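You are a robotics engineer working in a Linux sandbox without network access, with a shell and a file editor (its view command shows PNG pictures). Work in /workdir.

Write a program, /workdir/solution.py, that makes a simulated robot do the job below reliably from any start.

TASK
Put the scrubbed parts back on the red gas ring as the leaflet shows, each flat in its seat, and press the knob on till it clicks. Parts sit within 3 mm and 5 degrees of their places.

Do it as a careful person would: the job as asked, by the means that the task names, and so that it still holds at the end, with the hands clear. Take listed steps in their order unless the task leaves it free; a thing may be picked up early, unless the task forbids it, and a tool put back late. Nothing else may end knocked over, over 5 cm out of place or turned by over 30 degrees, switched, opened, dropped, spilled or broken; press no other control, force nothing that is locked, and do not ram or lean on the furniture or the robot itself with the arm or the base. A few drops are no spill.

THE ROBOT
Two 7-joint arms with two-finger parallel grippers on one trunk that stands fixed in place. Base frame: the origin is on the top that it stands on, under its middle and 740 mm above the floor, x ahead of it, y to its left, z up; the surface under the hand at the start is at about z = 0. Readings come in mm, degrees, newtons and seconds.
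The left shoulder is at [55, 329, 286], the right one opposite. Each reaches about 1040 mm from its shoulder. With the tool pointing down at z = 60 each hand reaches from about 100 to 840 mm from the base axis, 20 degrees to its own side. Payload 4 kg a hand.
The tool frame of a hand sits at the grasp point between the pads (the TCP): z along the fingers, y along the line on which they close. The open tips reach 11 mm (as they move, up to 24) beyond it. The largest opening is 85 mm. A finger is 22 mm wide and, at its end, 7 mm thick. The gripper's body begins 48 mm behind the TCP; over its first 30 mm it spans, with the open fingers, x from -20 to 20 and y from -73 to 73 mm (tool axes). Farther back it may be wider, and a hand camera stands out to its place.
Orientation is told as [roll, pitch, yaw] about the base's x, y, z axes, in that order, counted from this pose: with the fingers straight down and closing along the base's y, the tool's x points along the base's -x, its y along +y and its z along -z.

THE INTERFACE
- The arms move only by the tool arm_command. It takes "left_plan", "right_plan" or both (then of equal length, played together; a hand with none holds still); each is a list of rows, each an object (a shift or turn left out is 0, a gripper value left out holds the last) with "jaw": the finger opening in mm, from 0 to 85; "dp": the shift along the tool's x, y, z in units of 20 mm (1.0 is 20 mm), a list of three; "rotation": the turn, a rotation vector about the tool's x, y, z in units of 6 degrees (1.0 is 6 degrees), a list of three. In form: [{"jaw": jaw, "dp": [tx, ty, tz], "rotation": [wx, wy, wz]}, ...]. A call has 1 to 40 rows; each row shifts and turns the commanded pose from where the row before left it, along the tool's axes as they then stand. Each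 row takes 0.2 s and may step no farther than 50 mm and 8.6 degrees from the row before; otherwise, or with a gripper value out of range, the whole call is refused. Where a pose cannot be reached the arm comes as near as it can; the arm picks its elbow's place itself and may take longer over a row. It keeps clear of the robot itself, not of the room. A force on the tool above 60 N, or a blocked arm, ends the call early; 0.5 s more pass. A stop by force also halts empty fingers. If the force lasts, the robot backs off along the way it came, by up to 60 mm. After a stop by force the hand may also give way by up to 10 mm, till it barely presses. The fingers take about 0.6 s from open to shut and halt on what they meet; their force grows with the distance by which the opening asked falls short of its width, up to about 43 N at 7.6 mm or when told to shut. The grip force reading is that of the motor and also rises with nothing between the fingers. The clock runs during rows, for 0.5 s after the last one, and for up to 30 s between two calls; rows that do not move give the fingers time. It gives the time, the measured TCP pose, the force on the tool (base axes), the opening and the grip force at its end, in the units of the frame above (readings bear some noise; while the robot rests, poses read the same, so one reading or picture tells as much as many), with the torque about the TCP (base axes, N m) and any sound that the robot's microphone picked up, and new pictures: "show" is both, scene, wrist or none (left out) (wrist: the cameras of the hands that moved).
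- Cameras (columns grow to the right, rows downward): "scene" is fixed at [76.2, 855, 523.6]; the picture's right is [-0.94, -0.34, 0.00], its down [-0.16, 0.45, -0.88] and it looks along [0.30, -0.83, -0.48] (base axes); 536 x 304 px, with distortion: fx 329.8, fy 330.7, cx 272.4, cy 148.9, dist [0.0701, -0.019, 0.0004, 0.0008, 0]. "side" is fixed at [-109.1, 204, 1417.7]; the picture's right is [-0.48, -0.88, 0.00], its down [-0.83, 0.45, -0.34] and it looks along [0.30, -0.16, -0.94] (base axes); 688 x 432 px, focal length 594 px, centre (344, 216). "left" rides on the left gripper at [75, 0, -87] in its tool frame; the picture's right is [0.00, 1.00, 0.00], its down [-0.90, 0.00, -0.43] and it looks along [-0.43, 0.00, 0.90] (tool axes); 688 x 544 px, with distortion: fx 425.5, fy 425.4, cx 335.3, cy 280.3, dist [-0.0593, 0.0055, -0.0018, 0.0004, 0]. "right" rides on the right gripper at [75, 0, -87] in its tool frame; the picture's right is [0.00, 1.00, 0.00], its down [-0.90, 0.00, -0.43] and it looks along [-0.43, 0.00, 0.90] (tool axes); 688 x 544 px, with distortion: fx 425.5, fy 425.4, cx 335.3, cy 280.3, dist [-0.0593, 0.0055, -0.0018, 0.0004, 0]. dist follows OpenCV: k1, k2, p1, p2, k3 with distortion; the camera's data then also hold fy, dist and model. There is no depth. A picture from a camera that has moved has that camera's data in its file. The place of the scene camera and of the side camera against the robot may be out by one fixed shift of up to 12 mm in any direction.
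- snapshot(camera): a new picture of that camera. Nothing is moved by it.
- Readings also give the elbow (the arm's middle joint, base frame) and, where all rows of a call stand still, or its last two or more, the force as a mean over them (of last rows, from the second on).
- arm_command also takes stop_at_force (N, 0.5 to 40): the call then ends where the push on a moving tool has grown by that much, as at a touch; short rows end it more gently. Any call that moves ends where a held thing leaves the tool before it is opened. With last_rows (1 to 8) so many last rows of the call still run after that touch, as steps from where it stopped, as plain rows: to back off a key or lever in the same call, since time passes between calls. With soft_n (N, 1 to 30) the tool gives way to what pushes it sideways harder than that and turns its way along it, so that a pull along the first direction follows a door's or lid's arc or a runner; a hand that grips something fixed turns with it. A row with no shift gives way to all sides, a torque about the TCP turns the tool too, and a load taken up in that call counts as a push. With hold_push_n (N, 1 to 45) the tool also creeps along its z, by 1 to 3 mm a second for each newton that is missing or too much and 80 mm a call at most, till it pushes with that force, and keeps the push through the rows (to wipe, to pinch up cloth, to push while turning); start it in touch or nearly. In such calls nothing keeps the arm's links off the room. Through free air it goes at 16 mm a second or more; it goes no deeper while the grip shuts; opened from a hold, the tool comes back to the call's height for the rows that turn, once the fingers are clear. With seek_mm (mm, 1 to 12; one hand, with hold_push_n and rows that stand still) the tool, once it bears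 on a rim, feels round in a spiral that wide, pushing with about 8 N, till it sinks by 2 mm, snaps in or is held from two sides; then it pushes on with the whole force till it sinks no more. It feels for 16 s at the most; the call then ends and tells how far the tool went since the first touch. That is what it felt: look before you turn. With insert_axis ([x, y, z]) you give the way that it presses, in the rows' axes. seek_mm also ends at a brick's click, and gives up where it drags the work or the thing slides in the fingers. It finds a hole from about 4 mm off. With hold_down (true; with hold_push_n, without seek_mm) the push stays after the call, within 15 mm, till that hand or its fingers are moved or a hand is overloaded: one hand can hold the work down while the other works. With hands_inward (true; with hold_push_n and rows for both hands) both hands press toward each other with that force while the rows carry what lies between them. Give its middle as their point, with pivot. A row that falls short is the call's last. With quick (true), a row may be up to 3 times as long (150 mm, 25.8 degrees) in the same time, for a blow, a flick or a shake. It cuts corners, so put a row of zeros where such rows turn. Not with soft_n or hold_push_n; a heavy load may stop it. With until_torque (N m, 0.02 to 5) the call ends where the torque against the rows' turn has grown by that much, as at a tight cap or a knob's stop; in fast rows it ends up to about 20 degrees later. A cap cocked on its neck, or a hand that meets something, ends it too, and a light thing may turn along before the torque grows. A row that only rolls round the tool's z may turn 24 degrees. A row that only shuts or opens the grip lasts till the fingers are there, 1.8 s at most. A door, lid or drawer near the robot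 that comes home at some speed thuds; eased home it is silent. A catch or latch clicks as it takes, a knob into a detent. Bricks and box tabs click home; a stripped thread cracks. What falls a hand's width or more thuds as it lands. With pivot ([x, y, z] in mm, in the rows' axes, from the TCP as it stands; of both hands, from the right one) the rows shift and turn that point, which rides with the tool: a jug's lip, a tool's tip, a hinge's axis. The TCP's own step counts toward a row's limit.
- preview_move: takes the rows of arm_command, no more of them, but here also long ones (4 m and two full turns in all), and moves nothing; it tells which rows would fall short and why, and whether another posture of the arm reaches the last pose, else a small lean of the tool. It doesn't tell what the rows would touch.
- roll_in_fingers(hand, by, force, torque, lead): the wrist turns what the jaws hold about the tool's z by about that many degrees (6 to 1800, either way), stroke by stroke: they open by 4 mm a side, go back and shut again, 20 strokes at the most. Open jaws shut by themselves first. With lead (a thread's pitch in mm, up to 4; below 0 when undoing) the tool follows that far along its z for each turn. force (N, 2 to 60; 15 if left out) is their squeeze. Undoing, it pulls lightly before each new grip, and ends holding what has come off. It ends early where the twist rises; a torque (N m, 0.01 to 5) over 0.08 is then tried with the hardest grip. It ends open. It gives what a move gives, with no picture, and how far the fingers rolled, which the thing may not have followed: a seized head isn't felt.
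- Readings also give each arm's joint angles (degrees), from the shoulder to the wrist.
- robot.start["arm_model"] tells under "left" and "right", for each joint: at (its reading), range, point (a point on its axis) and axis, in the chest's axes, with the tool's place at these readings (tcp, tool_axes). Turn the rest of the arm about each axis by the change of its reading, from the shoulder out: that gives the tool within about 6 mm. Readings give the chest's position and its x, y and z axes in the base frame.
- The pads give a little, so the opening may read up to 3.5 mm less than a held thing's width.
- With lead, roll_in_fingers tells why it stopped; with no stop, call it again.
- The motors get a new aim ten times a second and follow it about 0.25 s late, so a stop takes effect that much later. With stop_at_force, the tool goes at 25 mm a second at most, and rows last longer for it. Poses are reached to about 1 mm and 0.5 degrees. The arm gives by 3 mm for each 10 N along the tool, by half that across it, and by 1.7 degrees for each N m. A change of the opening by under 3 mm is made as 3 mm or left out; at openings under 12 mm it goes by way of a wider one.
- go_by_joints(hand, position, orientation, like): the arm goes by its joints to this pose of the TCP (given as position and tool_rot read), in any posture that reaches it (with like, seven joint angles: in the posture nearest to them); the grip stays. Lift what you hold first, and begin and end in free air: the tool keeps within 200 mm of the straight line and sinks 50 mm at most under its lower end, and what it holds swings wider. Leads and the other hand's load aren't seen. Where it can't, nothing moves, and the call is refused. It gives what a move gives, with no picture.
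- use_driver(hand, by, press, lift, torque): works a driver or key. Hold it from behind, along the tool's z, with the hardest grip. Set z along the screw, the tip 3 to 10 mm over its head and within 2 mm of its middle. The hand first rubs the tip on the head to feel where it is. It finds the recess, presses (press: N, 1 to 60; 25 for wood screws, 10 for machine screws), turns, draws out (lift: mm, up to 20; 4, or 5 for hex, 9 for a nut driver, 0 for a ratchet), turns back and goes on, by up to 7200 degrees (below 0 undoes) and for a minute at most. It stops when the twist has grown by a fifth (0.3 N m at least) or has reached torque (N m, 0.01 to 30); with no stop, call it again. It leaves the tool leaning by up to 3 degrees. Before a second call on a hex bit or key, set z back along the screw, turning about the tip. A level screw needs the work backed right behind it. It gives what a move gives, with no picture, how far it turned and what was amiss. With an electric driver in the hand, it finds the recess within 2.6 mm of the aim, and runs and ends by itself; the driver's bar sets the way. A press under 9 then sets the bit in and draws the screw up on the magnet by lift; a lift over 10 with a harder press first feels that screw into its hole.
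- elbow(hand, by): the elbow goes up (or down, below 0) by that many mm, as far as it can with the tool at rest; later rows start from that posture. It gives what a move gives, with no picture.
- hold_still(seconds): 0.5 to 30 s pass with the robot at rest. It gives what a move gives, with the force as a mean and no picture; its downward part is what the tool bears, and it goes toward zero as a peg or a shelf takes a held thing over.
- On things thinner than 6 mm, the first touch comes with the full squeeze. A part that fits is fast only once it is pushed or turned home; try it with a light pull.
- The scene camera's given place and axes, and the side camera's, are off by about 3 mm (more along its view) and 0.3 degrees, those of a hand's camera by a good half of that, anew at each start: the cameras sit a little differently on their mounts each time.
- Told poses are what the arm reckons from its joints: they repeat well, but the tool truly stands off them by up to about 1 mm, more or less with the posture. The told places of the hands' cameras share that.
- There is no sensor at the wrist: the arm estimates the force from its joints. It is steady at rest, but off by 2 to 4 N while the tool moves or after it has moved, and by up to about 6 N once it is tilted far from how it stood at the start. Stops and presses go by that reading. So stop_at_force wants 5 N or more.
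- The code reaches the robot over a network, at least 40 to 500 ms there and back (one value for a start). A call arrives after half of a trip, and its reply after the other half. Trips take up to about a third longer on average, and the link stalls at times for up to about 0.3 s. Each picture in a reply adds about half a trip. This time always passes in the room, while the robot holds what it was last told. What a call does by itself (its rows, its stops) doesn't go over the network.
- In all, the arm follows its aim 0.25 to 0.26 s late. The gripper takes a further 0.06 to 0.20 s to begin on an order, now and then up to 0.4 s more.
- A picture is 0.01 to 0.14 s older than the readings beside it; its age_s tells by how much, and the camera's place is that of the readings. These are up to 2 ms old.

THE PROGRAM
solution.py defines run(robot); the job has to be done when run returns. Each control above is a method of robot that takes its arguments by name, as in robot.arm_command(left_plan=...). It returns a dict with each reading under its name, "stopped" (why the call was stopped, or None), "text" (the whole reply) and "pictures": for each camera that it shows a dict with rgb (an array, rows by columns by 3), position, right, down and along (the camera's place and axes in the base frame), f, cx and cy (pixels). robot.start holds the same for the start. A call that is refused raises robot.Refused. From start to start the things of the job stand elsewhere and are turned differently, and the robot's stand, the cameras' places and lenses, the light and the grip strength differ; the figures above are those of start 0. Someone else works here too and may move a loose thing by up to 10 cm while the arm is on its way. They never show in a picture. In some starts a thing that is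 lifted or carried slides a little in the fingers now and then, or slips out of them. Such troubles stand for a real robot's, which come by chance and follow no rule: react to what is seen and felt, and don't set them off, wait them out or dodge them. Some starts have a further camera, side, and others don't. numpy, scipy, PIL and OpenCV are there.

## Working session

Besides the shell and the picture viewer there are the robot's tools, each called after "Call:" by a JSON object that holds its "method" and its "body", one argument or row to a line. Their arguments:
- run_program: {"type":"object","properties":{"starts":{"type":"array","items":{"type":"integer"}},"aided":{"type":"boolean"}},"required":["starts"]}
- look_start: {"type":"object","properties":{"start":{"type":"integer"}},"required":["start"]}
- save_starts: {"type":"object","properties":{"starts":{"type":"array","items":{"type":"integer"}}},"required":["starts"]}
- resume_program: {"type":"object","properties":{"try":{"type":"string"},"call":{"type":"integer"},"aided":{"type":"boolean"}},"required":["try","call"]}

Start 0 reads:
time: 0.0
left_position: [367.7, 277.3, 378.2]
left_tool_rot: [0.1, -0.1, 0.0]
left_ft_force: [0.0, 0.0, 0.0]
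left_wrist_torque: [0.0, 0.0, 0.0]
left_opening: 85.2
left_gripper_force: 0.0
left_joint angles: [-97.1, -20.3, -77.7, 92.3, -19.7, 91.9, -160.6]
left_elbow: [68.0, 178.0, 678.0]
right_position: [375.7, -18.6, 268.5]
right_tool_rot: [0.0, 0.0, 0.0]
right_ft_force: [0.0, 0.0, 0.0]
right_wrist_torque: [0.0, 0.0, 0.0]
right_opening: 85.2
right_gripper_force: 0.0
right_joint angles: [43.1, 20.4, -1.8, 88.6, 0.7, 71.0, 135.0]
right_elbow: [171.0, -234.0, 680.0]
chest position: [0.1, -0.1, 285.8]
chest axes: [[1.0, 0.0, 0.0], [0.0, 1.0, 0.0], [0.0, 0.0, 1.0]]
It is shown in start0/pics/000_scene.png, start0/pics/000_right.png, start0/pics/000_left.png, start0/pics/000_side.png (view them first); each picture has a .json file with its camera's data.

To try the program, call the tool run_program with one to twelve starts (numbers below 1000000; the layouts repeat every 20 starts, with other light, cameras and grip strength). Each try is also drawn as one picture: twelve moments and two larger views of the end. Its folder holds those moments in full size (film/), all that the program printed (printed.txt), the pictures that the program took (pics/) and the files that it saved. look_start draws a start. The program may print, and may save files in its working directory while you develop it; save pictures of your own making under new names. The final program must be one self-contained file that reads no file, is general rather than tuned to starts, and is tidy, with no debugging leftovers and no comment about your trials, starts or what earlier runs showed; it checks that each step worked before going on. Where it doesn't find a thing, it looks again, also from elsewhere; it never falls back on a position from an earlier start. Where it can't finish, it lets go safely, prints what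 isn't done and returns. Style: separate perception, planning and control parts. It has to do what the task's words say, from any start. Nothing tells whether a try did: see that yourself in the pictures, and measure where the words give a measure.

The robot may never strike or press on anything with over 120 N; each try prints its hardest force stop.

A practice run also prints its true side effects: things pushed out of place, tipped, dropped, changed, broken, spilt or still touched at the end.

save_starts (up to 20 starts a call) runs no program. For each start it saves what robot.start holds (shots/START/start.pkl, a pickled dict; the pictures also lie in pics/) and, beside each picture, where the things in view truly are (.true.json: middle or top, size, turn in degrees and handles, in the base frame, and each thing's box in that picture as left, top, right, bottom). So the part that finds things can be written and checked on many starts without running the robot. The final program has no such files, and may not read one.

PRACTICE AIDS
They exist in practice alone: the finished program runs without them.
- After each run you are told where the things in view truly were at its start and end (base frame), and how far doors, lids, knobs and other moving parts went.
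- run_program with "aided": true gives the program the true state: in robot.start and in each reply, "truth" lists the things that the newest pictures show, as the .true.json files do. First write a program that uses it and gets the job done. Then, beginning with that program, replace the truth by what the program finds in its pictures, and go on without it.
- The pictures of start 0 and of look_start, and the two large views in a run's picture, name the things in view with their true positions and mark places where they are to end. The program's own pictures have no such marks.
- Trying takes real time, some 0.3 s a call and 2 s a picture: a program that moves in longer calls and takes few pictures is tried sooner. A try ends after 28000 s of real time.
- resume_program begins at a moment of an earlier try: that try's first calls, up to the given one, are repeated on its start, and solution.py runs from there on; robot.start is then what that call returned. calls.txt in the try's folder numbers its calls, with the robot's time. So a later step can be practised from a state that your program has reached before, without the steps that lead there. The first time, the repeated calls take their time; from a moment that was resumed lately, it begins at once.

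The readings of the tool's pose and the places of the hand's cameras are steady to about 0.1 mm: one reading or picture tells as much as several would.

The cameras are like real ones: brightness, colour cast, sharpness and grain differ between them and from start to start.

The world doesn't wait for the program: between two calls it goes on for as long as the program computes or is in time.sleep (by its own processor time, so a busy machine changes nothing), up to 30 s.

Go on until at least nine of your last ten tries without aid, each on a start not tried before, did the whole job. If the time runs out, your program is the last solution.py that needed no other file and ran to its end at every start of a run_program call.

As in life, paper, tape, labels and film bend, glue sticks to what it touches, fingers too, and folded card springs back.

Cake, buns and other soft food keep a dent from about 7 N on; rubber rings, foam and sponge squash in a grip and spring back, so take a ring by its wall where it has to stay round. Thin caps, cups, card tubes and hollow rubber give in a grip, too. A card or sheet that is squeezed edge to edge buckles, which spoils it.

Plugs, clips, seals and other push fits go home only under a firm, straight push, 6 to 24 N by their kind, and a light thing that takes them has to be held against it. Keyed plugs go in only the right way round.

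```bash
cd /workdir; ls -laR . | head -50; nproc; free -g; python3 -c "import cv2, scipy, numpy; print(cv2.__version__, scipy.__version__, numpy.__version__)"; cat start0/pics/*.json
```

```text
.:
total 16
drwxr-xr-x  4 agent agent 4096 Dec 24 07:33 .
drwxr-xr-x 22 root  root  4096 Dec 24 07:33 ..
drwxr-xr-x  2 agent agent 4096 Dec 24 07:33 pics
drwxr-xr-x  3 agent agent 4096 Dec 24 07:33 start0

./pics:
total 8
drwxr-xr-x 2 agent agent 4096 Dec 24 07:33 .
drwxr-xr-x 4 agent agent 4096 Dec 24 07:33 ..

./start0:
total 12
drwxr-xr-x 3 agent agent 4096 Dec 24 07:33 .
drwxr-xr-x 4 agent agent 4096 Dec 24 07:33 ..
drwxr-xr-x 2 agent agent 4096 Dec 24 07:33 pics

./start0/pics:
total 1704
drwxr-xr-x 2 agent agent   4096 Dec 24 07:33 .
drwxr-xr-x 3 agent agent   4096 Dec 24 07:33 ..
-rw-r--r-- 1 agent agent    271 Jan  1  1970 000_left.json
-rw-r--r-- 1 agent agent 513298 Jan  1  1970 000_left.png
-rw-r--r-- 1 agent agent    268 Jan  1  1970 000_right.json
-rw-r--r-- 1 agent agent 524076 Jan  1  1970 000_right.png
-rw-r--r-- 1 agent agent    269 Jan  1  1970 000_scene.json
-rw-r--r-- 1 agent agent 219989 Jan  1  1970 000_scene.png
-rw-r--r-- 1 agent agent    197 Jan  1  1970 000_side.json
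-rw-r--r-- 1 agent agent 454664 Jan  1  1970 000_side.png
2
               total        used        free      shared  buff/cache   available
Mem:               3           0           3           0           0           3
Swap:              0           0           0
4.12.0 1.16.1 2.3.5
{"position": [292.3, 276.8, 465.4], "right": [0.0011, 1.0, 0.0026], "down": [0.9023, -0.0022, 0.4312], "along": [0.4312, 0.0019, -0.9023], "f": 425.5, "cx": 335.3, "cy": 280.3, "fy": 425.4, "dist": [-0.0593, 0.0055, -0.0018, 0.0004, 0], "model": "radial", "age_s": 0.018}{"position": [300.4, -18.1, 354.8], "right": [-0.0001, 1.0, 0.0001], "down": [0.9035, 0.0, 0.4286], "along": [0.4286, 0.0001, -0.9035], "f": 425.5, "cx": 335.3, "cy": 280.3, "fy": 425.4, "dist": [-0.0593, 0.0055, -0.0018, 0.0004, 0], "model": "radial", "age_s": 0.038}{"position": [76.2, 855.0, 523.6], "right": [-0.941, -0.3384, 0.0], "down": [-0.1622, 0.451, -0.8777], "along": [0.297, -0.8259, -0.4792], "f": 329.8, "cx": 272.4, "cy": 148.9, "fy": 330.7, "dist": [0.0701, -0.019, 0.0004, 0.0008, 0], "model": "radial", "age_s": 0.025}{"position": [-109.1, 204.0, 1417.7], "right": [-0.4765, -0.8792, 0.0], "down": [-0.8266, 0.448, -0.3406], "along": [0.2994, -0.1623, -0.9402], "f": 593.5, "cx": 344.0, "cy": 216.0, "age_s": 0.041}
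```

View /workdir/start0/pics/000_scene.png

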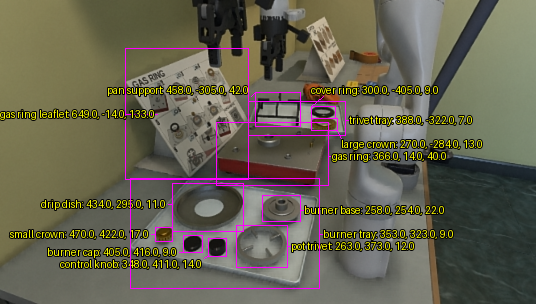

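View /workdir/start0/pics/000_right.png

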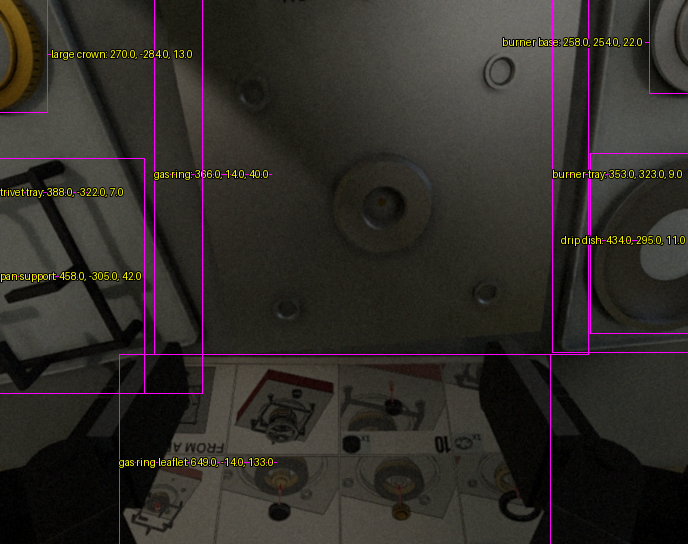

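View /workdir/start0/pics/000_left.png

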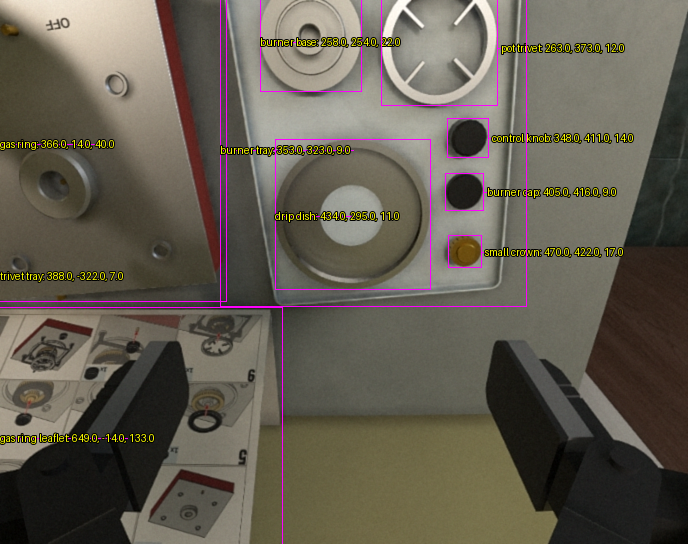

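View /workdir/start0/pics/000_side.png

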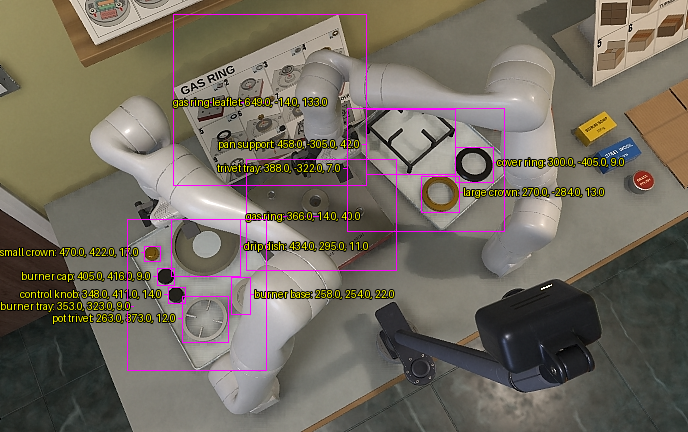

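Call:
{"method": "save_starts", "body": {
  "starts": [0,1,2,3,4,5,6,7,8,9,10,11,12,13,14,15,16,17,18,19]
}}

```text
shots/0: start.pkl, pics/000_scene.true.json, pics/000_right.true.json, pics/000_left.true.json, pics/000_side.true.json
shots/1: start.pkl, pics/000_scene.true.json, pics/000_right.true.json, pics/000_left.true.json, pics/000_side.true.json
shots/2: start.pkl, pics/000_scene.true.json, pics/000_right.true.json, pics/000_left.true.json, pics/000_side.true.json
shots/3: start.pkl, pics/000_scene.true.json, pics/000_right.true.json, pics/000_left.true.json, pics/000_side.true.json
shots/4: start.pkl, pics/000_scene.true.json, pics/000_right.true.json, pics/000_left.true.json, pics/000_side.true.json
shots/5: start.pkl, pics/000_scene.true.json, pics/000_right.true.json, pics/000_left.true.json, pics/000_side.true.json
shots/6: start.pkl, pics/000_scene.true.json, pics/000_right.true.json, pics/000_left.true.json, pics/000_side.true.json
shots/7: start.pkl, pics/000_scene.true.json, pics/000_right.true.json, pics/000_left.true.json, pics/000_side.true.json
shots/8: start.pkl, pics/000_scene.true.json, pics/000_right.true.json, pics/000_left.true.json, pics/000_side.true.json
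shots/9: start.pkl, pics/000_scene.true.json, pics/000_right.true.json, pics/000_left.true.json, pics/000_side.true.json
shots/10: start.pkl, pics/000_scene.true.json, pics/000_right.true.json, pics/000_left.true.json, pics/000_side.true.json
shots/11: start.pkl, pics/000_scene.true.json, pics/000_right.true.json, pics/000_left.true.json, pics/000_side.true.json
shots/12: start.pkl, pics/000_scene.true.json, pics/000_right.true.json, pics/000_left.true.json, pics/000_side.true.json
shots/13: start.pkl, pics/000_scene.true.json, pics/000_right.true.json, pics/000_left.true.json, pics/000_side.true.json
shots/14: start.pkl, pics/000_scene.true.json, pics/000_right.true.json, pics/000_left.true.json, pics/000_side.true.json
shots/15: start.pkl, pics/000_scene.true.json, pics/000_right.true.json, pics/000_left.true.json, pics/000_side.true.json
shots/16: start.pkl, pics/000_scene.true.json, pics/000_right.true.json, pics/000_left.true.json, pics/000_side.true.json
shots/17: start.pkl, pics/000_scene.true.json, pics/000_right.true.json, pics/000_left.true.json, pics/000_side.true.json
shots/18: start.pkl, pics/000_scene.true.json, pics/000_right.true.json, pics/000_left.true.json, pics/000_side.true.json
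shots/19: start.pkl, pics/000_scene.true.json, pics/000_right.true.json, pics/000_left.true.json, pics/000_side.true.json
```

```bash
cd /workdir; ls shots/0 shots/0/pics; cat shots/0/pics/000_side.true.json; echo; python3 -c "
import pickle
d=pickle.load(open('shots/0/start.pkl','rb'))
for k,v in d.items():
    if k=='pictures':
        for c,p in v.items(): print(c,{a:(b if a!='rgb' else b.shape) for a,b in p.items()})
    else: print(k,repr(v))
"
```

```text
shots/0:
pics
start.pkl

shots/0/pics:
000_left.json
000_left.png
000_left.true.json
000_right.json
000_right.png
000_right.true.json
000_scene.json
000_scene.png
000_scene.true.json
000_side.json
000_side.png
000_side.true.json
{"time_s": 0.0, "things": [{"name": "gas ring", "centre": [366.0, 14.0, 40.0], "size": [254.0, 300.0, 80.0], "yaw": -85.0, "tilt": 0, "foot_top_z": [0.0, 80.0], "box": [246, 159, 396, 270]}, {"name": "drip dish", "centre": [434.0, 295.0, 11.0], "size": [168.0, 168.0, 14.0], "yaw": -85.0, "tilt": 0, "foot_top_z": [4.0, 18.0], "box": [171, 219, 240, 276]}, {"name": "burner base", "centre": [258.0, 254.0, 22.0], "size": [92.0, 92.0, 36.0], "yaw": -85.0, "tilt": 0, "foot_top_z": [4.0, 40.0], "box": [231, 277, 250, 314]}, {"name": "large crown", "centre": [270.0, -284.0, 13.0], "size": [94.0, 94.0, 18.0], "yaw": -76.0, "tilt": 0, "foot_top_z": [4.0, 22.0], "box": [421, 176, 459, 212]}, {"name": "cover ring", "centre": [300.0, -405.0, 9.0], "size": [98.0, 98.0, 10.0], "yaw": -76.0, "tilt": 0, "foot_top_z": [4.0, 14.0], "box": [455, 147, 493, 182]}, {"name": "small crown", "centre": [470.0, 422.0, 17.0], "size": [34.0, 34.0, 25.0], "yaw": -85.0, "tilt": 0, "foot_top_z": [4.0, 29.0], "box": [144, 246, 160, 261]}, {"name": "burner cap", "centre": [405.0, 416.0, 9.0], "size": [39.0, 39.0, 10.0], "yaw":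 -85.0, "tilt": 0, "foot_top_z": [4.0, 14.0], "box": [157, 268, 174, 285]}, {"name": "pan support", "centre": [458.0, -305.0, 42.0], "size": [168.0, 168.0, 76.0], "yaw": -76.0, "tilt": 0, "foot_top_z": [4.0, 80.0], "box": [366, 109, 455, 174]}, {"name": "pot trivet", "centre": [263.0, 373.0, 12.0], "size": [106.0, 106.0, 16.0], "yaw": -85.0, "tilt": 0, "foot_top_z": [4.0, 20.0], "box": [182, 296, 228, 342]}, {"name": "control knob", "centre": [348.0, 411.0, 14.0], "size": [36.0, 36.0, 20.0], "yaw": -85.0, "tilt": 0, "foot_top_z": [4.0, 24.0], "box": [168, 287, 185, 303]}, {"name": "gas ring leaflet", "centre": [649.0, -14.0, 133.0], "size": [420.0, 193.0, 265.0], "yaw": -90.0, "tilt": 0, "foot_top_z": [0.0, 265.0], "box": [173, 14, 366, 185]}, {"name": "burner tray", "centre": [353.0, 323.0, 9.0], "size": [270.0, 360.0, 18.0], "yaw": -85.0, "tilt": 0, "foot_top_z": [0.0, 18.0], "box": [127, 219, 266, 370]}, {"name": "trivet tray", "centre": [388.0, -322.0, 7.0], "size": [270.0, 360.0, 14.0], "yaw": -76.0, "tilt": 0, "foot_top_z": [0.0, 14.0], "box": [347, 108, 504, 231]}]}
stopped None
text 'time: 0.0\nleft_position: [367.7, 277.3, 378.2]\nleft_tool_rot: [0.1, -0.1, 0.0]\nleft_ft_force: [0.0, 0.0, 0.0]\nleft_wrist_torque: [0.0, 0.0, 0.0]\nleft_opening: 85.2\nleft_gripper_force: 0.0\nleft_joint angles: [-97.1, -20.3, -77.7, 92.3, -19.7, 91.9, -160.6]\nleft_elbow: [68.0, 178.0, 678.0]\nright_position: [375.7, -18.6, 268.5]\nright_tool_rot: [0.0, 0.0, 0.0]\nright_ft_force: [0.0, 0.0, 0.0]\nright_wrist_torque: [0.0, 0.0, 0.0]\nright_opening: 85.2\nright_gripper_force: 0.0\nright_joint angles: [43.1, 20.4, -1.8, 88.6, 0.7, 71.0, 135.0]\nright_elbow: [171.0, -234.0, 680.0]\nchest position: [0.1, -0.1, 285.8]\nchest axes: [[1.0, 0.0, 0.0], [0.0, 1.0, 0.0], [0.0, 0.0, 1.0]]'
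time 0.0
left_position [367.7, 277.3, 378.2]
left_tool_rot [0.1, -0.1, 0.0]
left_ft_force [0.0, 0.0, 0.0]
left_wrist_torque [0.0, 0.0, 0.0]
left_opening 85.2
left_gripper_force 0.0
left_joint angles [-97.1, -20.3, -77.7, 92.3, -19.7, 91.9, -160.6]
left_elbow [68.0, 178.0, 678.0]
right_position [375.7, -18.6, 268.5]
right_tool_rot [0.0, 0.0, 0.0]
right_ft_force [0.0, 0.0, 0.0]
right_wrist_torque [0.0, 0.0, 0.0]
right_opening 85.2
right_gripper_force 0.0
right_joint angles [43.1, 20.4, -1.8, 88.6, 0.7, 71.0, 135.0]
right_elbow [171.0, -234.0, 680.0]
chest position [0.1, -0.1, 285.8]
chest axes [[1.0, 0.0, 0.0], [0.0, 1.0, 0.0], [0.0, 0.0, 1.0]]
scene {'position': array([ 76.2, 855. , 523.6]), 'right': array([-0.941 , -0.3384,  0.    ]), 'down': array([-0.1622,  0.451 , -0.8777]), 'along': array([ 0.297 , -0.8259, -0.4792]), 'f': 329.8, 'cx': 272.4, 'cy': 148.9, 'fy': 330.7, 'dist': array([ 0.0701, -0.019 ,  0.0004,  0.0008,  0.    ]), 'model': 'radial', 'age_s': 0.025, 'rgb': (304, 536, 3)}
right {'position': array([300.4, -18.1, 354.8]), 'right': array([-1.e-04,  1.e+00,  1.e-04]), 'down': array([0.9035, 0.    , 0.4286]), 'along': array([ 4.286e-01,  1.000e-04, -9.035e-01]), 'f': 425.5, 'cx': 335.3, 'cy': 280.3, 'fy': 425.4, 'dist': array([-0.0593,  0.0055, -0.0018,  0.0004,  0.    ]), 'model': 'radial', 'age_s': 0.038, 'rgb': (544, 688, 3)}
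left {'position': array([292.3, 276.8, 465.4]), 'right': array([0.0011, 1.    , 0.0026]), 'down': array([ 0.9023, -0.0022,  0.4312]), 'along': array([ 0.4312,  0.0019, -0.9023]), 'f': 425.5, 'cx': 335.3, 'cy': 280.3, 'fy': 425.4, 'dist': array([-0.0593,  0.0055, -0.0018,  0.0004,  0.    ]), 'model': 'radial', 'age_s': 0.018, 'rgb': (544, 688, 3)}
side {'position': array([-109.1,  204. , 1417.7]), 'right': array([-0.4765, -0.8792,  0.    ]), 'down': array([-0.8266,  0.448 , -0.3406]), 'along': array([ 0.2994, -0.1623, -0.9402]), 'f': 593.5, 'cx': 344.0, 'cy': 216.0, 'age_s': 0.041, 'rgb': (432, 688, 3)}
arm_model {'left': {'at': [-97.06, -20.26, -77.72, 92.29, -19.71, 91.89, -160.6], 'range': [[-175.0, 175.0], [-126.0, 126.0], [-175.0, 175.0], [2.0, 145.0], [-175.0, 175.0], [-117.0, 117.0], [-175.0, 175.0]], 'point': [[60.0, 330.0, -128.3], [54.7, 329.3, 0.0], [57.3, 256.2, 197.4], [68.3, 178.3, 392.6], [266.9, 241.8, 398.0], [366.8, 276.7, 401.8], [367.3, 277.0, 234.4]], 'axis': [[0.0, 0.0, -1.0], [-0.9924, -0.1229, 0.0], [0.0426, -0.3437, 0.9381], [-0.3237, 0.8835, 0.3384], [0.9427, 0.3316, 0.0362], [-0.3318, 0.9433, 0.0015], [0.0025, 0.0024, -1.0]], 'slides': [False, False, False, False, False, False, False], 'tcp': [367.6, 277.3, 92.3], 'tool_axes': [[-1.0, 0.0004, -0.0025], [0.0004, 1.0, 0.0024], [0.0025, 0.0024, -1.0]]}, 'right': {'at': [43.15, 20.4, -1.84, 88.61, 0.68, 71.04, 134.95], 'range': [[-175.0, 175.0], [-126.0, 126.0], [-175.0, 175.0], [2.0, 145.0], [-175.0, 175.0], [-117.0, 117.0], [-175.0, 175.0]], 'point': [[60.0, -330.0, -128.3], [63.7, -333.9, 0.0], [121.5, -288.4, 197.2], [170.6, -233.7, 394.5], [305.2, -89.6, 326.7], [375.8, -18.6, 292.2], [375.6, -18.5, 124.7]], 'axis': [[0.0, 0.0, 1.0], [-0.6839, 0.7296, 0.0], [-0.2543, -0.2384, -0.9373], [-0.7055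, 0.7086, 0.0112], [-0.6675, -0.6697, 0.3256], [-0.7083, 0.7059, -0.0001], [0.0004, 0.0005, 1.0]], 'slides': [False, False, False, False, False, False, False], 'tcp': [375.5, -18.6, -17.3], 'tool_axes': [[-1.0, -0.0008, 0.0004], [-0.0008, 1.0, -0.0005], [-0.0004, -0.0005, -1.0]]}}
```

```bash
cd /workdir; python3 -c "
import json,glob,pickle
for s in range(20):
    d=pickle.load(open(f'shots/{s}/start.pkl','rb'))
    T={}
    for f in glob.glob(f'shots/{s}/pics/*.true.json'):
        for t in json.load(open(f))['things']: T[t['name']]=t
    print('==',s,list(d['pictures']),d['left_position'],d['left_tool_rot'],d['right_position'],d['right_tool_rot'],d['chest position'])
    print('   scene',d['pictures']['scene']['position'],d['pictures']['scene']['rgb'].shape,d['pictures']['left']['rgb'].shape,d['pictures']['left']['f'])
    for n,t in T.items(): print('   ',n,[int(v) for v in t['centre']],[int(v) for v in t['size']],t['yaw'],t['tilt'] or '')
" > /tmp/all.txt; head -64 /tmp/all.txt; grep -A1 == /tmp/all.txt | grep -v '^--'
python3 -c "
import cv2,numpy as np
ims=[cv2.resize(cv2.imread(f'/workdir/shots/{s}/pics/000_side.png'),(516,324)) for s in range(20)]
cv2.imwrite('/tmp/m1.png',np.vstack([np.hstack(ims[i:i+3]) for i in range(0,12,3)]))
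"
```

```text
== 0 ['scene', 'right', 'left', 'side'] [367.7, 277.3, 378.2] [0.1, -0.1, 0.0] [375.7, -18.6, 268.5] [0.0, 0.0, 0.0] [0.1, -0.1, 285.8]
   scene [ 76.2 855.  523.6] (304, 536, 3) (544, 688, 3) 425.5
    gas ring [366, 14, 40] [254, 300, 80] -85.0 
    drip dish [434, 295, 11] [168, 168, 14] -85.0 
    burner base [258, 254, 22] [92, 92, 36] -85.0 
    large crown [270, -284, 13] [94, 94, 18] -76.0 
    cover ring [300, -405, 9] [98, 98, 10] -76.0 
    small crown [470, 422, 17] [34, 34, 25] -85.0 
    burner cap [405, 416, 9] [39, 39, 10] -85.0 
    pan support [458, -305, 42] [168, 168, 76] -76.0 
    pot trivet [263, 373, 12] [106, 106, 16] -85.0 
    control knob [348, 411, 14] [36, 36, 20] -85.0 
    gas ring leaflet [649, -14, 133] [420, 193, 265] -90.0 
    burner tray [353, 323, 9] [270, 360, 18] -85.0 
    trivet tray [388, -322, 7] [270, 360, 14] -76.0 
== 1 ['scene', 'right', 'left', 'side'] [507.9, 395.9, 295.2] [0.0, -0.1, 0.0] [376.5, 3.6, 347.1] [0.0, -0.2, 0.1] [0.1, -0.1, 285.8]
   scene [6.000e-01 8.805e+02 3.572e+02] (304, 536, 3) (544, 688, 3) 425.5
    gas ring [377, 14, 40] [254, 300, 80] -92.0 
    drip dish [423, 292, 11] [168, 168, 14] -89.0 
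    burner base [246, 262, 22] [92, 92, 36] -89.0 
    large crown [240, -282, 13] [94, 94, 18] -81.0 
    cover ring [259, -405, 9] [98, 98, 10] -81.0 
    small crown [467, 416, 17] [34, 34, 25] -89.0 
    burner cap [402, 414, 9] [39, 39, 10] -89.0 
    pan support [425, -318, 42] [168, 168, 76] -81.0 
    pot trivet [258, 380, 12] [106, 106, 16] -89.0 
    control knob [345, 413, 14] [36, 36, 20] -89.0 
    burner tray [344, 325, 9] [270, 360, 18] -89.0 
    gas ring leaflet [649, -14, 133] [420, 193, 265] -90.0 
== 2 ['scene', 'right', 'left', 'side'] [421.2, 464.3, 337.6] [0.0, 0.0, 0.0] [370.1, 67.8, 330.9] [0.0, -0.1, 0.0] [0.1, -0.1, 285.6]
   scene [292.2 991.8 433.8] (304, 536, 3) (544, 688, 3) 425.5
    gas ring [384, 108, 40] [254, 300, 80] -89.0 
    drip dish [419, 378, 11] [168, 168, 14] -94.0 
    burner base [240, 364, 22] [92, 92, 36] -94.0 
    large crown [236, -186, 13] [94, 94, 18] -76.0 
    cover ring [267, -307, 9] [98, 98, 10] -76.0 
    small crown [474, 498, 17] [34, 34, 25] -94.0 
    burner cap [409, 502, 9] [39, 39, 10] -94.0 
    pan support [423, -205, 42] [168, 168, 76] -76.0 
    pot trivet [262, 481, 12] [106, 106, 16] -94.0 
    control knob [352, 505, 14] [36, 36, 20] -94.0 
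    burner tray [343, 418, 9] [270, 360, 18] -94.0 
    gas ring leaflet [649, 86, 133] [420, 193, 265] -90.0 
    trivet tray [354, -223, 7] [270, 360, 14] -76.0 
== 3 ['scene', 'right', 'left', 'side'] [451.0, 503.4, 357.1] [0.0, 0.0, 0.0] [376.3, 11.5, 354.9] [0.0, 0.0, 0.0] [0.1, 0.1, 285.6]
   scene [-315.  1151.1  560.6] (304, 536, 3) (544, 688, 3) 425.5
    gas ring [345, 21, 40] [254, 300, 80] -91.0 
    drip dish [430, 280, 11] [168, 168, 14] -88.0 
    burner base [252, 250, 22] [92, 92, 36] -88.0 
    large crown [248, -261, 13] [94, 94, 18] -79.0 
    cover ring [272, -383, 9] [98, 98, 10] -79.0 
    small crown [473, 405, 17] [34, 34, 25] -88.0 
    burner cap [408, 403, 9] [39, 39, 10] -88.0 
    pan support [434, -290, 42] [168, 168, 76] -79.0 
    pot trivet [264, 368, 12] [106, 106, 16] -88.0 
    control knob [351, 401, 14] [36, 36, 20] -88.0 
    gas ring leaflet [649, -14, 133] [420, 193, 265] -90.0 
    burner tray [351, 313, 9] [270, 360, 18] -88.0 
== 4 ['scene', 'right', 'left', 'side'] [413.7, 352.5, 311.9] [-0.1, -0.1, 0.0] [376.3, -8.0, 365.2] [0.1, 0.0, -0.1] [0.0, 0.1, 285.6]
   scene [  66.  -856.4  447.3] (304, 536, 3) (544, 688, 3) 425.5
    gas ring [362, 25, 40] [254, 300, 80] -92.0 
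    drip dish [448, 275, 11] [168, 168, 14] -90.0 
    burner base [270, 250, 22] [92, 92, 36] -90.0 
    large crown [245, -229, 13] [94, 94, 18] -88.0 
== 0 ['scene', 'right', 'left', 'side'] [367.7, 277.3, 378.2] [0.1, -0.1, 0.0] [375.7, -18.6, 268.5] [0.0, 0.0, 0.0] [0.1, -0.1, 285.8]
   scene [ 76.2 855.  523.6] (304, 536, 3) (544, 688, 3) 425.5
== 1 ['scene', 'right', 'left', 'side'] [507.9, 395.9, 295.2] [0.0, -0.1, 0.0] [376.5, 3.6, 347.1] [0.0, -0.2, 0.1] [0.1, -0.1, 285.8]
   scene [6.000e-01 8.805e+02 3.572e+02] (304, 536, 3) (544, 688, 3) 425.5
== 2 ['scene', 'right', 'left', 'side'] [421.2, 464.3, 337.6] [0.0, 0.0, 0.0] [370.1, 67.8, 330.9] [0.0, -0.1, 0.0] [0.1, -0.1, 285.6]
   scene [292.2 991.8 433.8] (304, 536, 3) (544, 688, 3) 425.5
== 3 ['scene', 'right', 'left', 'side'] [451.0, 503.4, 357.1] [0.0, 0.0, 0.0] [376.3, 11.5, 354.9] [0.0, 0.0, 0.0] [0.1, 0.1, 285.6]
   scene [-315.  1151.1  560.6] (304, 536, 3) (544, 688, 3) 425.5
== 4 ['scene', 'right', 'left', 'side'] [413.7, 352.5, 311.9] [-0.1, -0.1, 0.0] [376.3, -8.0, 365.2] [0.1, 0.0, -0.1] [0.0, 0.1, 285.6]
   scene [  66.  -856.4  447.3] (304, 536, 3) (544, 688, 3) 425.5
== 5 ['scene', 'right', 'left', 'side'] [417.5, 404.7, 312.0] [0.0, 0.0, 0.0] [372.0, -53.8, 312.2] [0.0, 0.1, -0.1] [0.2, -0.3, 285.7]
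   scene [ 17.1 896.2 337. ] (304, 536, 3) (544, 688, 3) 425.5
== 6 ['scene', 'right', 'left', 'side'] [470.3, 447.2, 377.5] [0.0, 0.0, 0.0] [376.0, -8.0, 329.4] [0.0, 0.0, 0.0] [0.0, 0.2, 285.9]
   scene [-510.  1882.9 1050.7] (304, 536, 3) (544, 688, 3) 425.5
== 7 ['scene', 'right', 'left', 'side'] [417.3, 468.3, 352.7] [0.0, -0.1, 0.0] [369.7, 69.3, 333.8] [0.0, 0.0, -0.1] [0.1, 0.2, 285.8]
   scene [ 78.2 937.7 521.3] (304, 536, 3) (544, 688, 3) 425.5
== 8 ['scene', 'right', 'left', 'side'] [442.6, 444.6, 360.4] [0.1, -0.1, 0.1] [375.2, -27.3, 291.9] [0.0, -0.1, 0.0] [-0.0, -0.1, 285.9]
   scene [ 10.4 865.6 457. ] (304, 536, 3) (544, 688, 3) 425.5
== 9 ['scene', 'right', 'left', 'side'] [279.3, 740.5, 290.5] [0.0, 0.0, 0.0] [375.7, -14.2, 350.5] [0.0, 0.0, 0.1] [0.0, 0.0, 285.9]
   scene [ -68.2 1125.8  419. ] (304, 536, 3) (544, 688, 3) 425.5
== 10 ['scene', 'right', 'left', 'side'] [416.7, 626.9, 328.3] [0.0, 0.0, 0.0] [376.2, 8.3, 268.4] [0.1, 0.0, 0.0] [-0.1, -0.1, 285.9]
   scene [ -52.6 1023.6  396.9] (304, 536, 3) (544, 688, 3) 425.5
== 11 ['scene', 'right', 'left', 'side'] [423.2, 340.7, 375.6] [0.0, -0.1, 0.0] [375.7, 9.7, 300.8] [0.0, 0.0, 0.0] [-0.0, -0.0, 285.9]
   scene [ 609.  -849.   437.3] (304, 536, 3) (544, 688, 3) 425.5
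== 12 ['scene', 'right', 'left', 'side'] [437.1, 616.5, 292.9] [0.0, 0.0, 0.0] [374.6, 39.5, 298.8] [0.1, -0.2, 0.0] [-0.2, 0.0, 285.8]
   scene [-286.1 1330.4  446.4] (304, 536, 3) (544, 688, 3) 425.5
== 13 ['scene', 'right', 'left', 'side'] [429.8, 457.0, 339.2] [0.1, -0.1, 0.1] [375.3, -8.0, 305.9] [0.0, 0.0, 0.1] [0.0, 0.1, 285.8]
   scene [ 36.8 913.1 438.1] (304, 536, 3) (544, 688, 3) 425.5
== 14 ['scene', 'right', 'left', 'side'] [506.7, 432.3, 272.8] [0.0, 0.0, 0.0] [457.2, -48.3, 269.4] [0.0, 0.0, 0.0] [0.1, 0.1, 285.7]
   scene [  57.  -861.7  446.1] (304, 536, 3) (544, 688, 3) 425.5
== 15 ['scene', 'right', 'left', 'side'] [501.1, 352.8, 294.0] [0.0, 0.0, 0.0] [372.2, -55.4, 326.3] [0.0, 0.0, 0.0] [0.0, -0.1, 285.6]
   scene [-267.5 1021.2  709.8] (304, 536, 3) (544, 688, 3) 425.5
== 16 ['scene', 'right', 'left', 'side'] [446.0, 516.6, 276.2] [0.0, 0.0, 0.1] [374.9, -35.7, 301.6] [0.0, 0.1, -0.1] [-0.0, -0.1, 286.0]
   scene [ 252.6 -878.7  412.1] (304, 536, 3) (544, 688, 3) 425.5Traceback (most recent call last):
  File "<string>", line 10, in <module>
    for n,t in T.items(): print('   ',n,[int(v) for v in t['centre']],[int(v) for v in t['size']],t['yaw'],t['tilt'] or '')
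                                                                                       ~^^^^^^^^
KeyError: 'size'
```

View /tmp/m1.png

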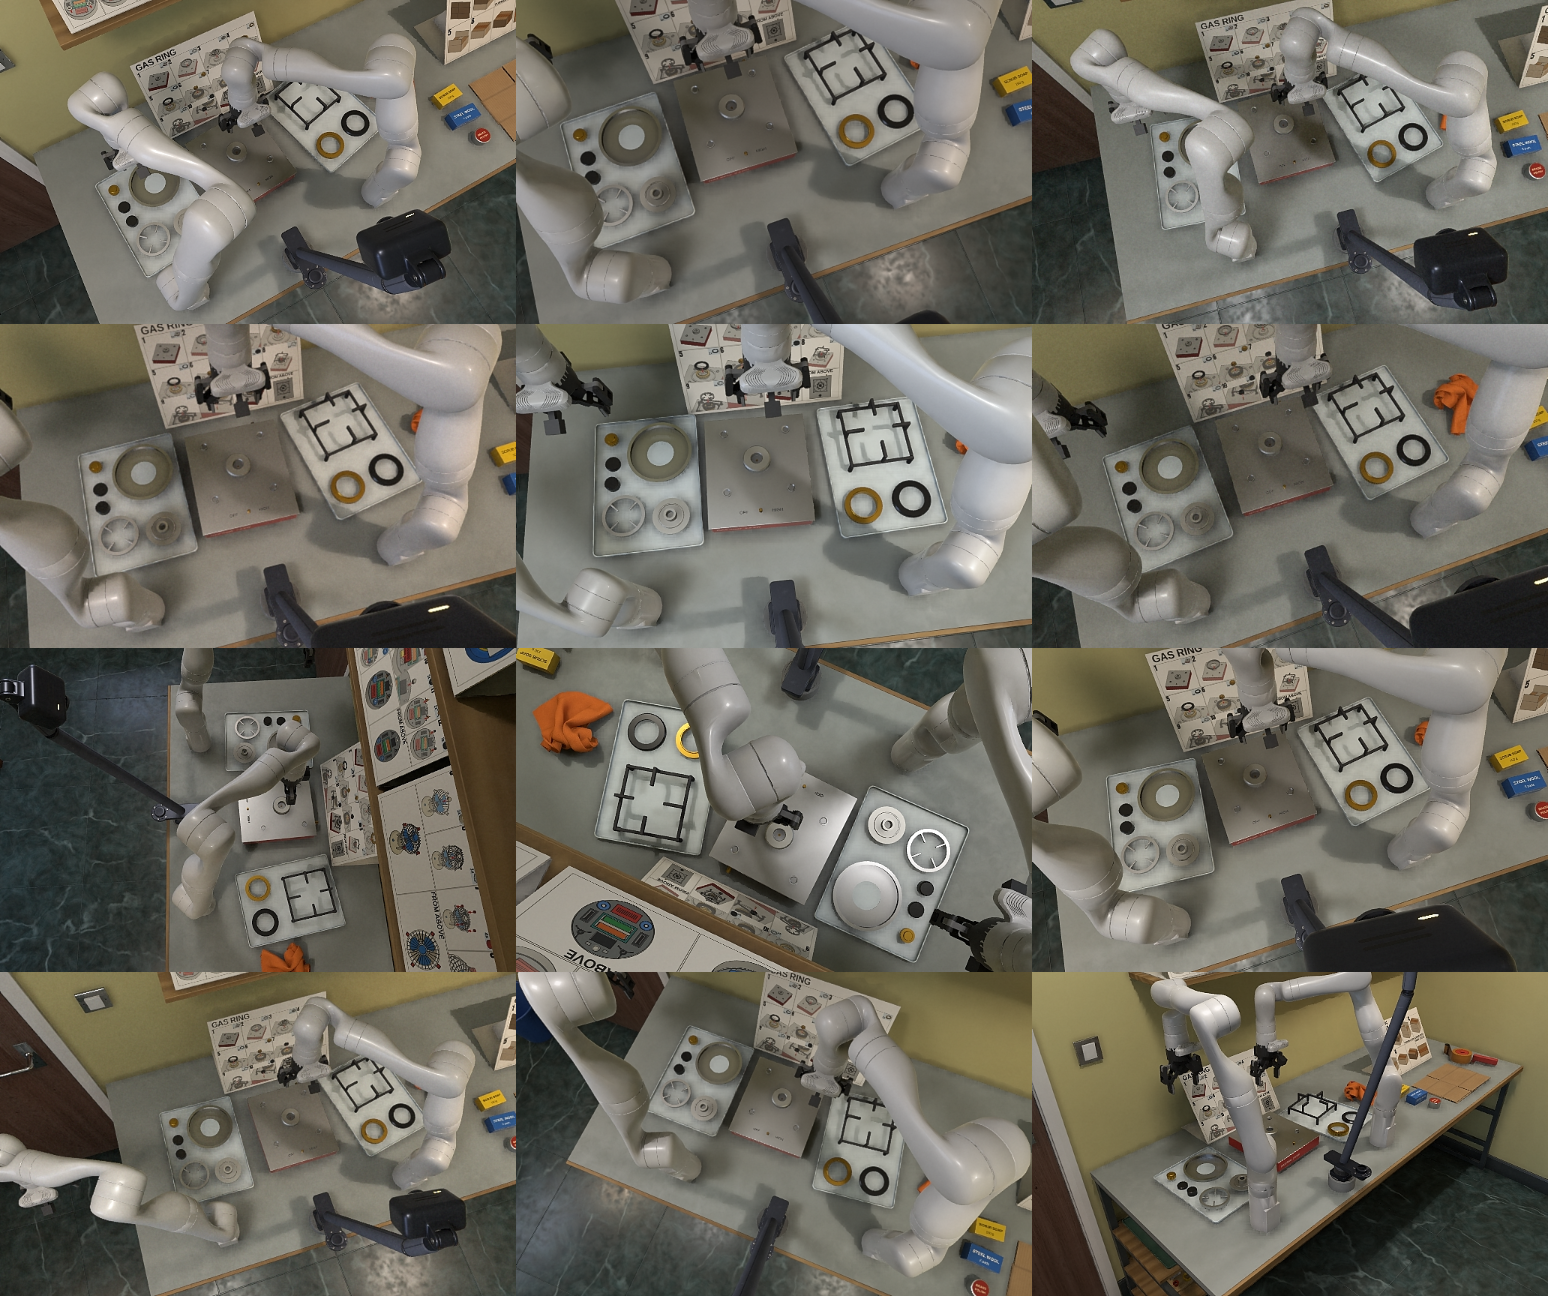

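```bash
cd /workdir; python3 -c "
import json,glob,pickle,numpy as np
R={}
for s in range(20):
    d=pickle.load(open(f'shots/{s}/start.pkl','rb'))
    T={}
    for f in glob.glob(f'shots/{s}/pics/*.true.json'):
        for t in json.load(open(f))['things']:
            if 'size' not in t: print(s,t); continue
            T[t['name']]=t
    for n,t in T.items(): R.setdefault(n,[]).append(t['centre']+[t['yaw']])
    print(s,list(d['pictures'])[3:],*[(n[:8],[int(v) for v in T[n]['centre'][:2]],int(T[n]['yaw'])) for n in ['gas ring','drip dish','pan support','gas ring leaflet'] if n in T], d['left_joint angles'])
for n,v in R.items(): print(n,len(v),np.min(v,0),np.max(v,0))
"
```

```text
0 ['side'] ('gas ring', [366, 14], -85) ('drip dis', [434, 295], -85) ('pan supp', [458, -305], -76) ('gas ring', [649, -14], -90) [-97.1, -20.3, -77.7, 92.3, -19.7, 91.9, -160.6]
1 ['side'] ('gas ring', [377, 14], -92) ('drip dis', [423, 292], -89) ('pan supp', [425, -318], -81) ('gas ring', [649, -14], -90) [25.8, 25.8, 53.1, 84.7, -20.7, 79.8, -151.8]
2 ['side'] ('gas ring', [384, 108], -89) ('drip dis', [419, 378], -94) ('pan supp', [423, -205], -76) ('gas ring', [649, 86], -90) [30.8, 17.1, 69.0, 90.8, -16.0, 83.2, -140.7]
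3 ['side'] ('gas ring', [345, 21], -91) ('drip dis', [430, 280], -88) ('pan supp', [434, -290], -79) ('gas ring', [649, -14], -90) [2.1, 17.2, 37.1, 79.6, -10.3, 86.6, -145.6]
4 ['side'] ('gas ring', [362, 25], -92) ('drip dis', [448, 275], -90) ('pan supp', [424, -287], -88) ('gas ring', [649, -14], -90) [-59.4, 41.3, -100.9, 96.7, 40.5, 91.9, 136.8]
5 ['side'] ('gas ring', [372, 12], -91) ('drip dis', [438, 297], -86) ('pan supp', [426, -297], -82) ('gas ring', [649, -14], -90) [10.4, 8.4, 26.2, 97.2, -3.8, 75.3, -163.5]
6 ['side'] ('gas ring', [360, 9], -88) ('drip dis', [422, 283], -91) ('pan supp', [450, -325], -81) ('gas ring', [649, -14], -90) [4.3, 16.1, 28.8, 76.1, -7.7, 89.7, -156.4]
7 ['side'] ('gas ring', [373, 116], -93) ('drip dis', [430, 372], -90) ('pan supp', [443, -199], -76) ('gas ring', [649, 86], -90) [29.8, 15.5, 67.5, 88.9, -14.3, 85.1, -141.8]
8 ['side'] ('gas ring', [368, 9], -87) ('drip dis', [425, 272], -94) ('pan supp', [439, -307], -80) ('gas ring', [649, -14], -90) [27.1, 16.4, 59.9, 84.7, -14.1, 86.9, -147.6]
9 ['side'] ('gas ring', [354, 1], -90) ('drip dis', [439, 284], -92) ('pan supp', [434, -310], -78) ('gas ring', [649, -14], -90) [-72.2, 23.4, -15.5, 81.0, 6.3, 76.5, -123.6]
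10 ['side'] ('gas ring', [368, 117], -89) ('drip dis', [444, 385], -90) ('pan supp', [414, -183], -83) ('gas ring', [649, 86], -90) [-23.9, 21.8, 24.4, 76.8, -8.9, 83.3, -132.1]
11 ['side'] ('gas ring', [354, 13], -87) ('drip dis', [424, 300], -87) ('pan supp', [419, -301], -81) ('gas ring', [649, -14], -90) [-49.3, 13.9, -60.8, 85.3, 12.1, 87.7, 168.8]
12 ['side'] ('gas ring', [325, 68], -93) ('drip dis', [377, 337], -91) ('pan supp', [388, -253], -81) ('gas ring', [599, 36], -90) [-19.0, 24.4, 28.5, 80.2, -11.6, 78.2, -132.3]
13 ['side'] ('gas ring', [360, 50], -90) ('drip dis', [442, 330], -88) ('pan supp', [431, -247], -77) ('gas ring', [649, 36], -90) [30.1, 17.2, 66.5, 89.7, -15.8, 83.4, -142.9]
14 ['side'] ('gas ring', [366, 18], -92) ('drip dis', [419, 285], -97) ('pan supp', [429, -293], -80) ('gas ring', [649, -14], -90) [23.2, 29.1, 57.6, 86.6, -24.9, 77.9, -143.6]
15 ['side'] ('gas ring', [384, 19], -89) ('drip dis', [437, 268], -89) ('pan supp', [454, -288], -76) ('gas ring', [649, -14], -90) [28.7, 22.7, 46.8, 86.9, -16.7, 77.7, -160.5]
16 {'name': 'door lever', 'centre': [772.0, 812.0, 281.0], 'handles': [[694.0, 842.0, 282.0]], 'moves': 'turns', 'axis': [-1.0, 0.0, 0.0], 'pivot': [752.0, 772.0, 280.0], 'now': -0.0, 'shut_open': [0.0, 40.0]}
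16 {'name': 'door lever', 'centre': [772.0, 812.0, 281.0], 'handles': [[694.0, 842.0, 282.0]], 'moves': 'turns', 'axis': [-1.0, 0.0, 0.0], 'pivot': [752.0, 772.0, 280.0], 'now': -0.0, 'shut_open': [0.0, 40.0], 'box': [364, 41, 383, 48]}
16 {'name': 'door lever', 'centre': [772.0, 812.0, 281.0], 'handles': [[694.0, 842.0, 282.0]], 'moves': 'turns', 'axis': [-1.0, 0.0, 0.0], 'pivot': [752.0, 772.0, 280.0], 'now': -0.0, 'shut_open': [0.0, 40.0]}
16 {'name': 'door lever', 'centre': [772.0, 812.0, 281.0], 'handles': [[694.0, 842.0, 282.0]], 'moves': 'turns', 'axis': [-1.0, 0.0, 0.0], 'pivot': [752.0, 772.0, 280.0], 'now': -0.0, 'shut_open': [0.0, 40.0]}
16 ['side'] ('gas ring', [349, 13], -92) ('drip dis', [425, 295], -98) ('pan supp', [417, -294], -84) ('gas ring', [649, -14], -90) [2.3, 20.4, 39.6, 91.5, -13.4, 73.0, -140.5]
17 ['side'] ('gas ring', [310, 50], -90) ('drip dis', [398, 325], -90) ('pan supp', [393, -250], -82) ('gas ring', [599, 36], -90) [0.9, 7.1, 34.6, 96.0, -4.1, 78.3, -145.6]
18 ['side'] ('gas ring', [307, 110], -89) ('drip dis', [386, 394], -87) ('pan supp', [404, -208], -80) ('gas ring', [599, 86], -90) [3.6, 21.5, 41.9, 89.0, -14.7, 75.1, -139.8]
19 {'name': 'door lever', 'centre': [772.0, 811.0, 281.0], 'handles': [[694.0, 842.0, 282.0]], 'moves': 'turns', 'axis': [-1.0, 0.0, 0.0], 'pivot': [752.0, 772.0, 280.0], 'now': -0.0, 'shut_open': [0.0, 40.0]}
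19 {'name': 'door lever', 'centre': [772.0, 811.0, 281.0], 'handles': [[694.0, 842.0, 282.0]], 'moves': 'turns', 'axis': [-1.0, 0.0, 0.0], 'pivot': [752.0, 772.0, 280.0], 'now': -0.0, 'shut_open': [0.0, 40.0], 'box': [183, 11, 205, 17]}
19 {'name': 'door lever', 'centre': [772.0, 811.0, 281.0], 'handles': [[694.0, 842.0, 282.0]], 'moves': 'turns', 'axis': [-1.0, 0.0, 0.0], 'pivot': [752.0, 772.0, 280.0], 'now': -0.0, 'shut_open': [0.0, 40.0]}
19 {'name': 'door lever', 'centre': [772.0, 811.0, 281.0], 'handles': [[694.0, 842.0, 282.0]], 'moves': 'turns', 'axis': [-1.0, 0.0, 0.0], 'pivot': [752.0, 772.0, 280.0], 'now': -0.0, 'shut_open': [0.0, 40.0]}
19 ['side'] ('gas ring', [360, 0], -90) ('drip dis', [427, 295], -93) ('pan supp', [439, -313], -79) ('gas ring', [649, -14], -90) [4.0, 26.0, 44.5, 80.2, -18.1, 81.1, -139.6]
gas ring 20 [307.   0.  40. -93.] [384. 117.  40. -85.]
drip dish 20 [377. 268.  11. -98.] [448. 394.  11. -85.]
burner base 20 [199. 240.  22. -98.] [270. 364.  22. -85.]
large crown 20 [ 203. -290.   13.  -88.] [ 270. -141.   13.  -76.]
cover ring 20 [ 222. -413.    9.  -88.] [ 300. -265.    9.  -76.]
small crown 20 [425. 391.  17. -98.] [495. 520.  17. -85.]
burner cap 20 [360. 390.   9. -98.] [430. 516.   9. -85.]
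pan support 20 [ 388. -325.   42.  -88.] [ 458. -183.   42.  -76.]
pot trivet 20 [215. 358.  12. -98.] [285. 481.  12. -85.]
control knob 20 [303. 389.  14. -98.] [373. 513.  14. -85.]
gas ring leaflet 20 [599. -14. 133. -90.] [649.  86. 133. -90.]
burner tray 19 [300. 301.   9. -98.] [370. 425.   9. -85.]
trivet tray 15 [ 317. -326.    7.  -84.] [ 388. -192.    7.  -76.]
```

```bash
mkdir -p /workdir/dev; cd /workdir; cat > dev/base.py <<'EOF'
import numpy as np, cv2, pickle
from scipy.spatial.transform import Rotation as Rot
DOWN = np.diag([-1.0, 1.0, -1.0])
def rot(roll=0, pitch=0, yaw=0):
    return Rot.from_euler('xyz', [roll, pitch, yaw], degrees=True).as_matrix() @ DOWN
def rpy(R):
    return Rot.from_matrix(R @ DOWN).as_euler('xyz', degrees=True)
class Arm:
    def __init__(s, robot, side):
        s.r = robot; s.side = side; s.last = robot.start
    @property
    def p(s): return np.array(s.last[s.side + '_position'], float)
    @property
    def R(s): return rot(*s.last[s.side + '_tool_rot'])
    def rows(s, way, step=40, turn=8, jaw=None):
        p, R = s.p, s.R; out = []
        for q, Q in way:
            q = np.array(q, float)
            w = Rot.from_matrix(R.T @ Q).as_rotvec(degrees=True)
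            n = max(1, int(np.ceil(max(np.linalg.norm(q - p) / step, np.linalg.norm(w) / turn))))
            d = (q - p) / n
            for i in range(n):
                row = {'dp': (R.T @ d / 20).tolist(), 'rotation': (w / n / 6).tolist()}
                if jaw is not None: row['jaw'] = jaw
                out.append(row)
                R = R @ Rot.from_rotvec(w / n, degrees=True).as_matrix()
            p = q
        return out
    def send(s, rows, **kw):
        while len(rows) > 40:
            s.last = s.r.arm_command(**{s.side + '_plan': rows[:40]}); rows = rows[40:]
        s.last = s.r.arm_command(**{s.side + '_plan': rows}, **kw)
        return s.last
    def go(s, q, Q=None, step=40, jaw=None, **kw):
        Q = s.R if Q is None else Q
        r = s.send(s.rows([(q, Q)], step=step, jaw=jaw), **kw)
        print(s.side, 't', r['time'], 'want', np.round(q, 1), rpy(Q).round(1), 'got', s.p, r[s.side + '_tool_rot'], 'F', r[s.side + '_ft_force'], 'J', r[s.side + '_joint angles'], r['stopped'])
        return r
    def jaw(s, w, n=1):
        r = s.send([{'jaw': w}] * n)
        print(s.side, 'jaw', w, r[s.side + '_opening'], r[s.side + '_gripper_force'], s.p, 'F', r[s.side + '_ft_force'], r['stopped'])
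        return r
    def shot(s, name):
        r = s.r.snapshot(camera=s.side)
        pic = r['pictures'][s.side]
        pickle.dump(dict(pic=pic, p=s.p, R=s.R, truth=r.get('truth')), open(name + '.pkl', 'wb'))
        return pic
    def view(s, target, dist, Q, name, jaw=None):
        along = Q @ np.array([-0.4286, 0, 0.9035]); up = Q @ np.array([-0.9035, 0, -0.4286])
        cam = np.array(target) - dist * (along - 0.15 * up)
        s.go(cam - Q @ np.array([75, 0, -87.]), Q, jaw=jaw)
        return s.shot(name)
EOF
cat > dev/e1.py <<'EOF'
def run(robot):
    L, R = Arm(robot, 'left'), Arm(robot, 'right')
    L.go([350, 400, 380], rot())
    R.view([649, -14, 160], 360, rot(0, -30, 0), 'leaf0')
    for i, (y, x, z) in enumerate([(-120, 670, 190), (-14, 670, 190), (90, 670, 190), (90, 625, 110), (-14, 625, 110), (-120, 625, 110)]):
        R.view([x, y, z], 215, rot(0, -30, 0), f'leaf{i+1}')
    R.view([350, 14, 60], 330, rot(0, 25, 0), 'ring0')
    R.view([390, 14, 70], 190, rot(0, 15, 0), 'ring1')
    R.view([270, 14, 70], 180, rot(0, 20, 0), 'ring2')
    R.view([280, 14, 70], 180, rot(0, -15, 0), 'ring3')
    R.go([380, -300, 300], rot())
    R.view([388, -322, 10], 400, rot(0, 20, 0), 'rtray')
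    R.view([458, -305, 40], 270, rot(0, -20, 0), 'support')
    R.view([270, -284, 13], 180, rot(0, -10, 0), 'lcrown')
    R.view([300, -405, 9], 180, rot(0, -10, 0), 'cover')
    R.go([380, -300, 300], rot())
    L.view([353, 323, 10], 400, rot(0, 20, 0), 'ltray')
    L.view([434, 295, 10], 220, rot(0, -10, 0), 'dish')
    L.view([258, 254, 22], 180, rot(0, -5, 0), 'base')
    L.view([263, 373, 12], 180, rot(0, -5, 0), 'trivet')
    L.view([370, 411, 12], 170, rot(0, -15, 0), 'knob')
    L.view([450, 420, 12], 170, rot(0, -15, 0), 'scrown')
    print(L.last['text'])
EOF
cat dev/base.py dev/e1.py > solution.py
```

```text
(no output)
```

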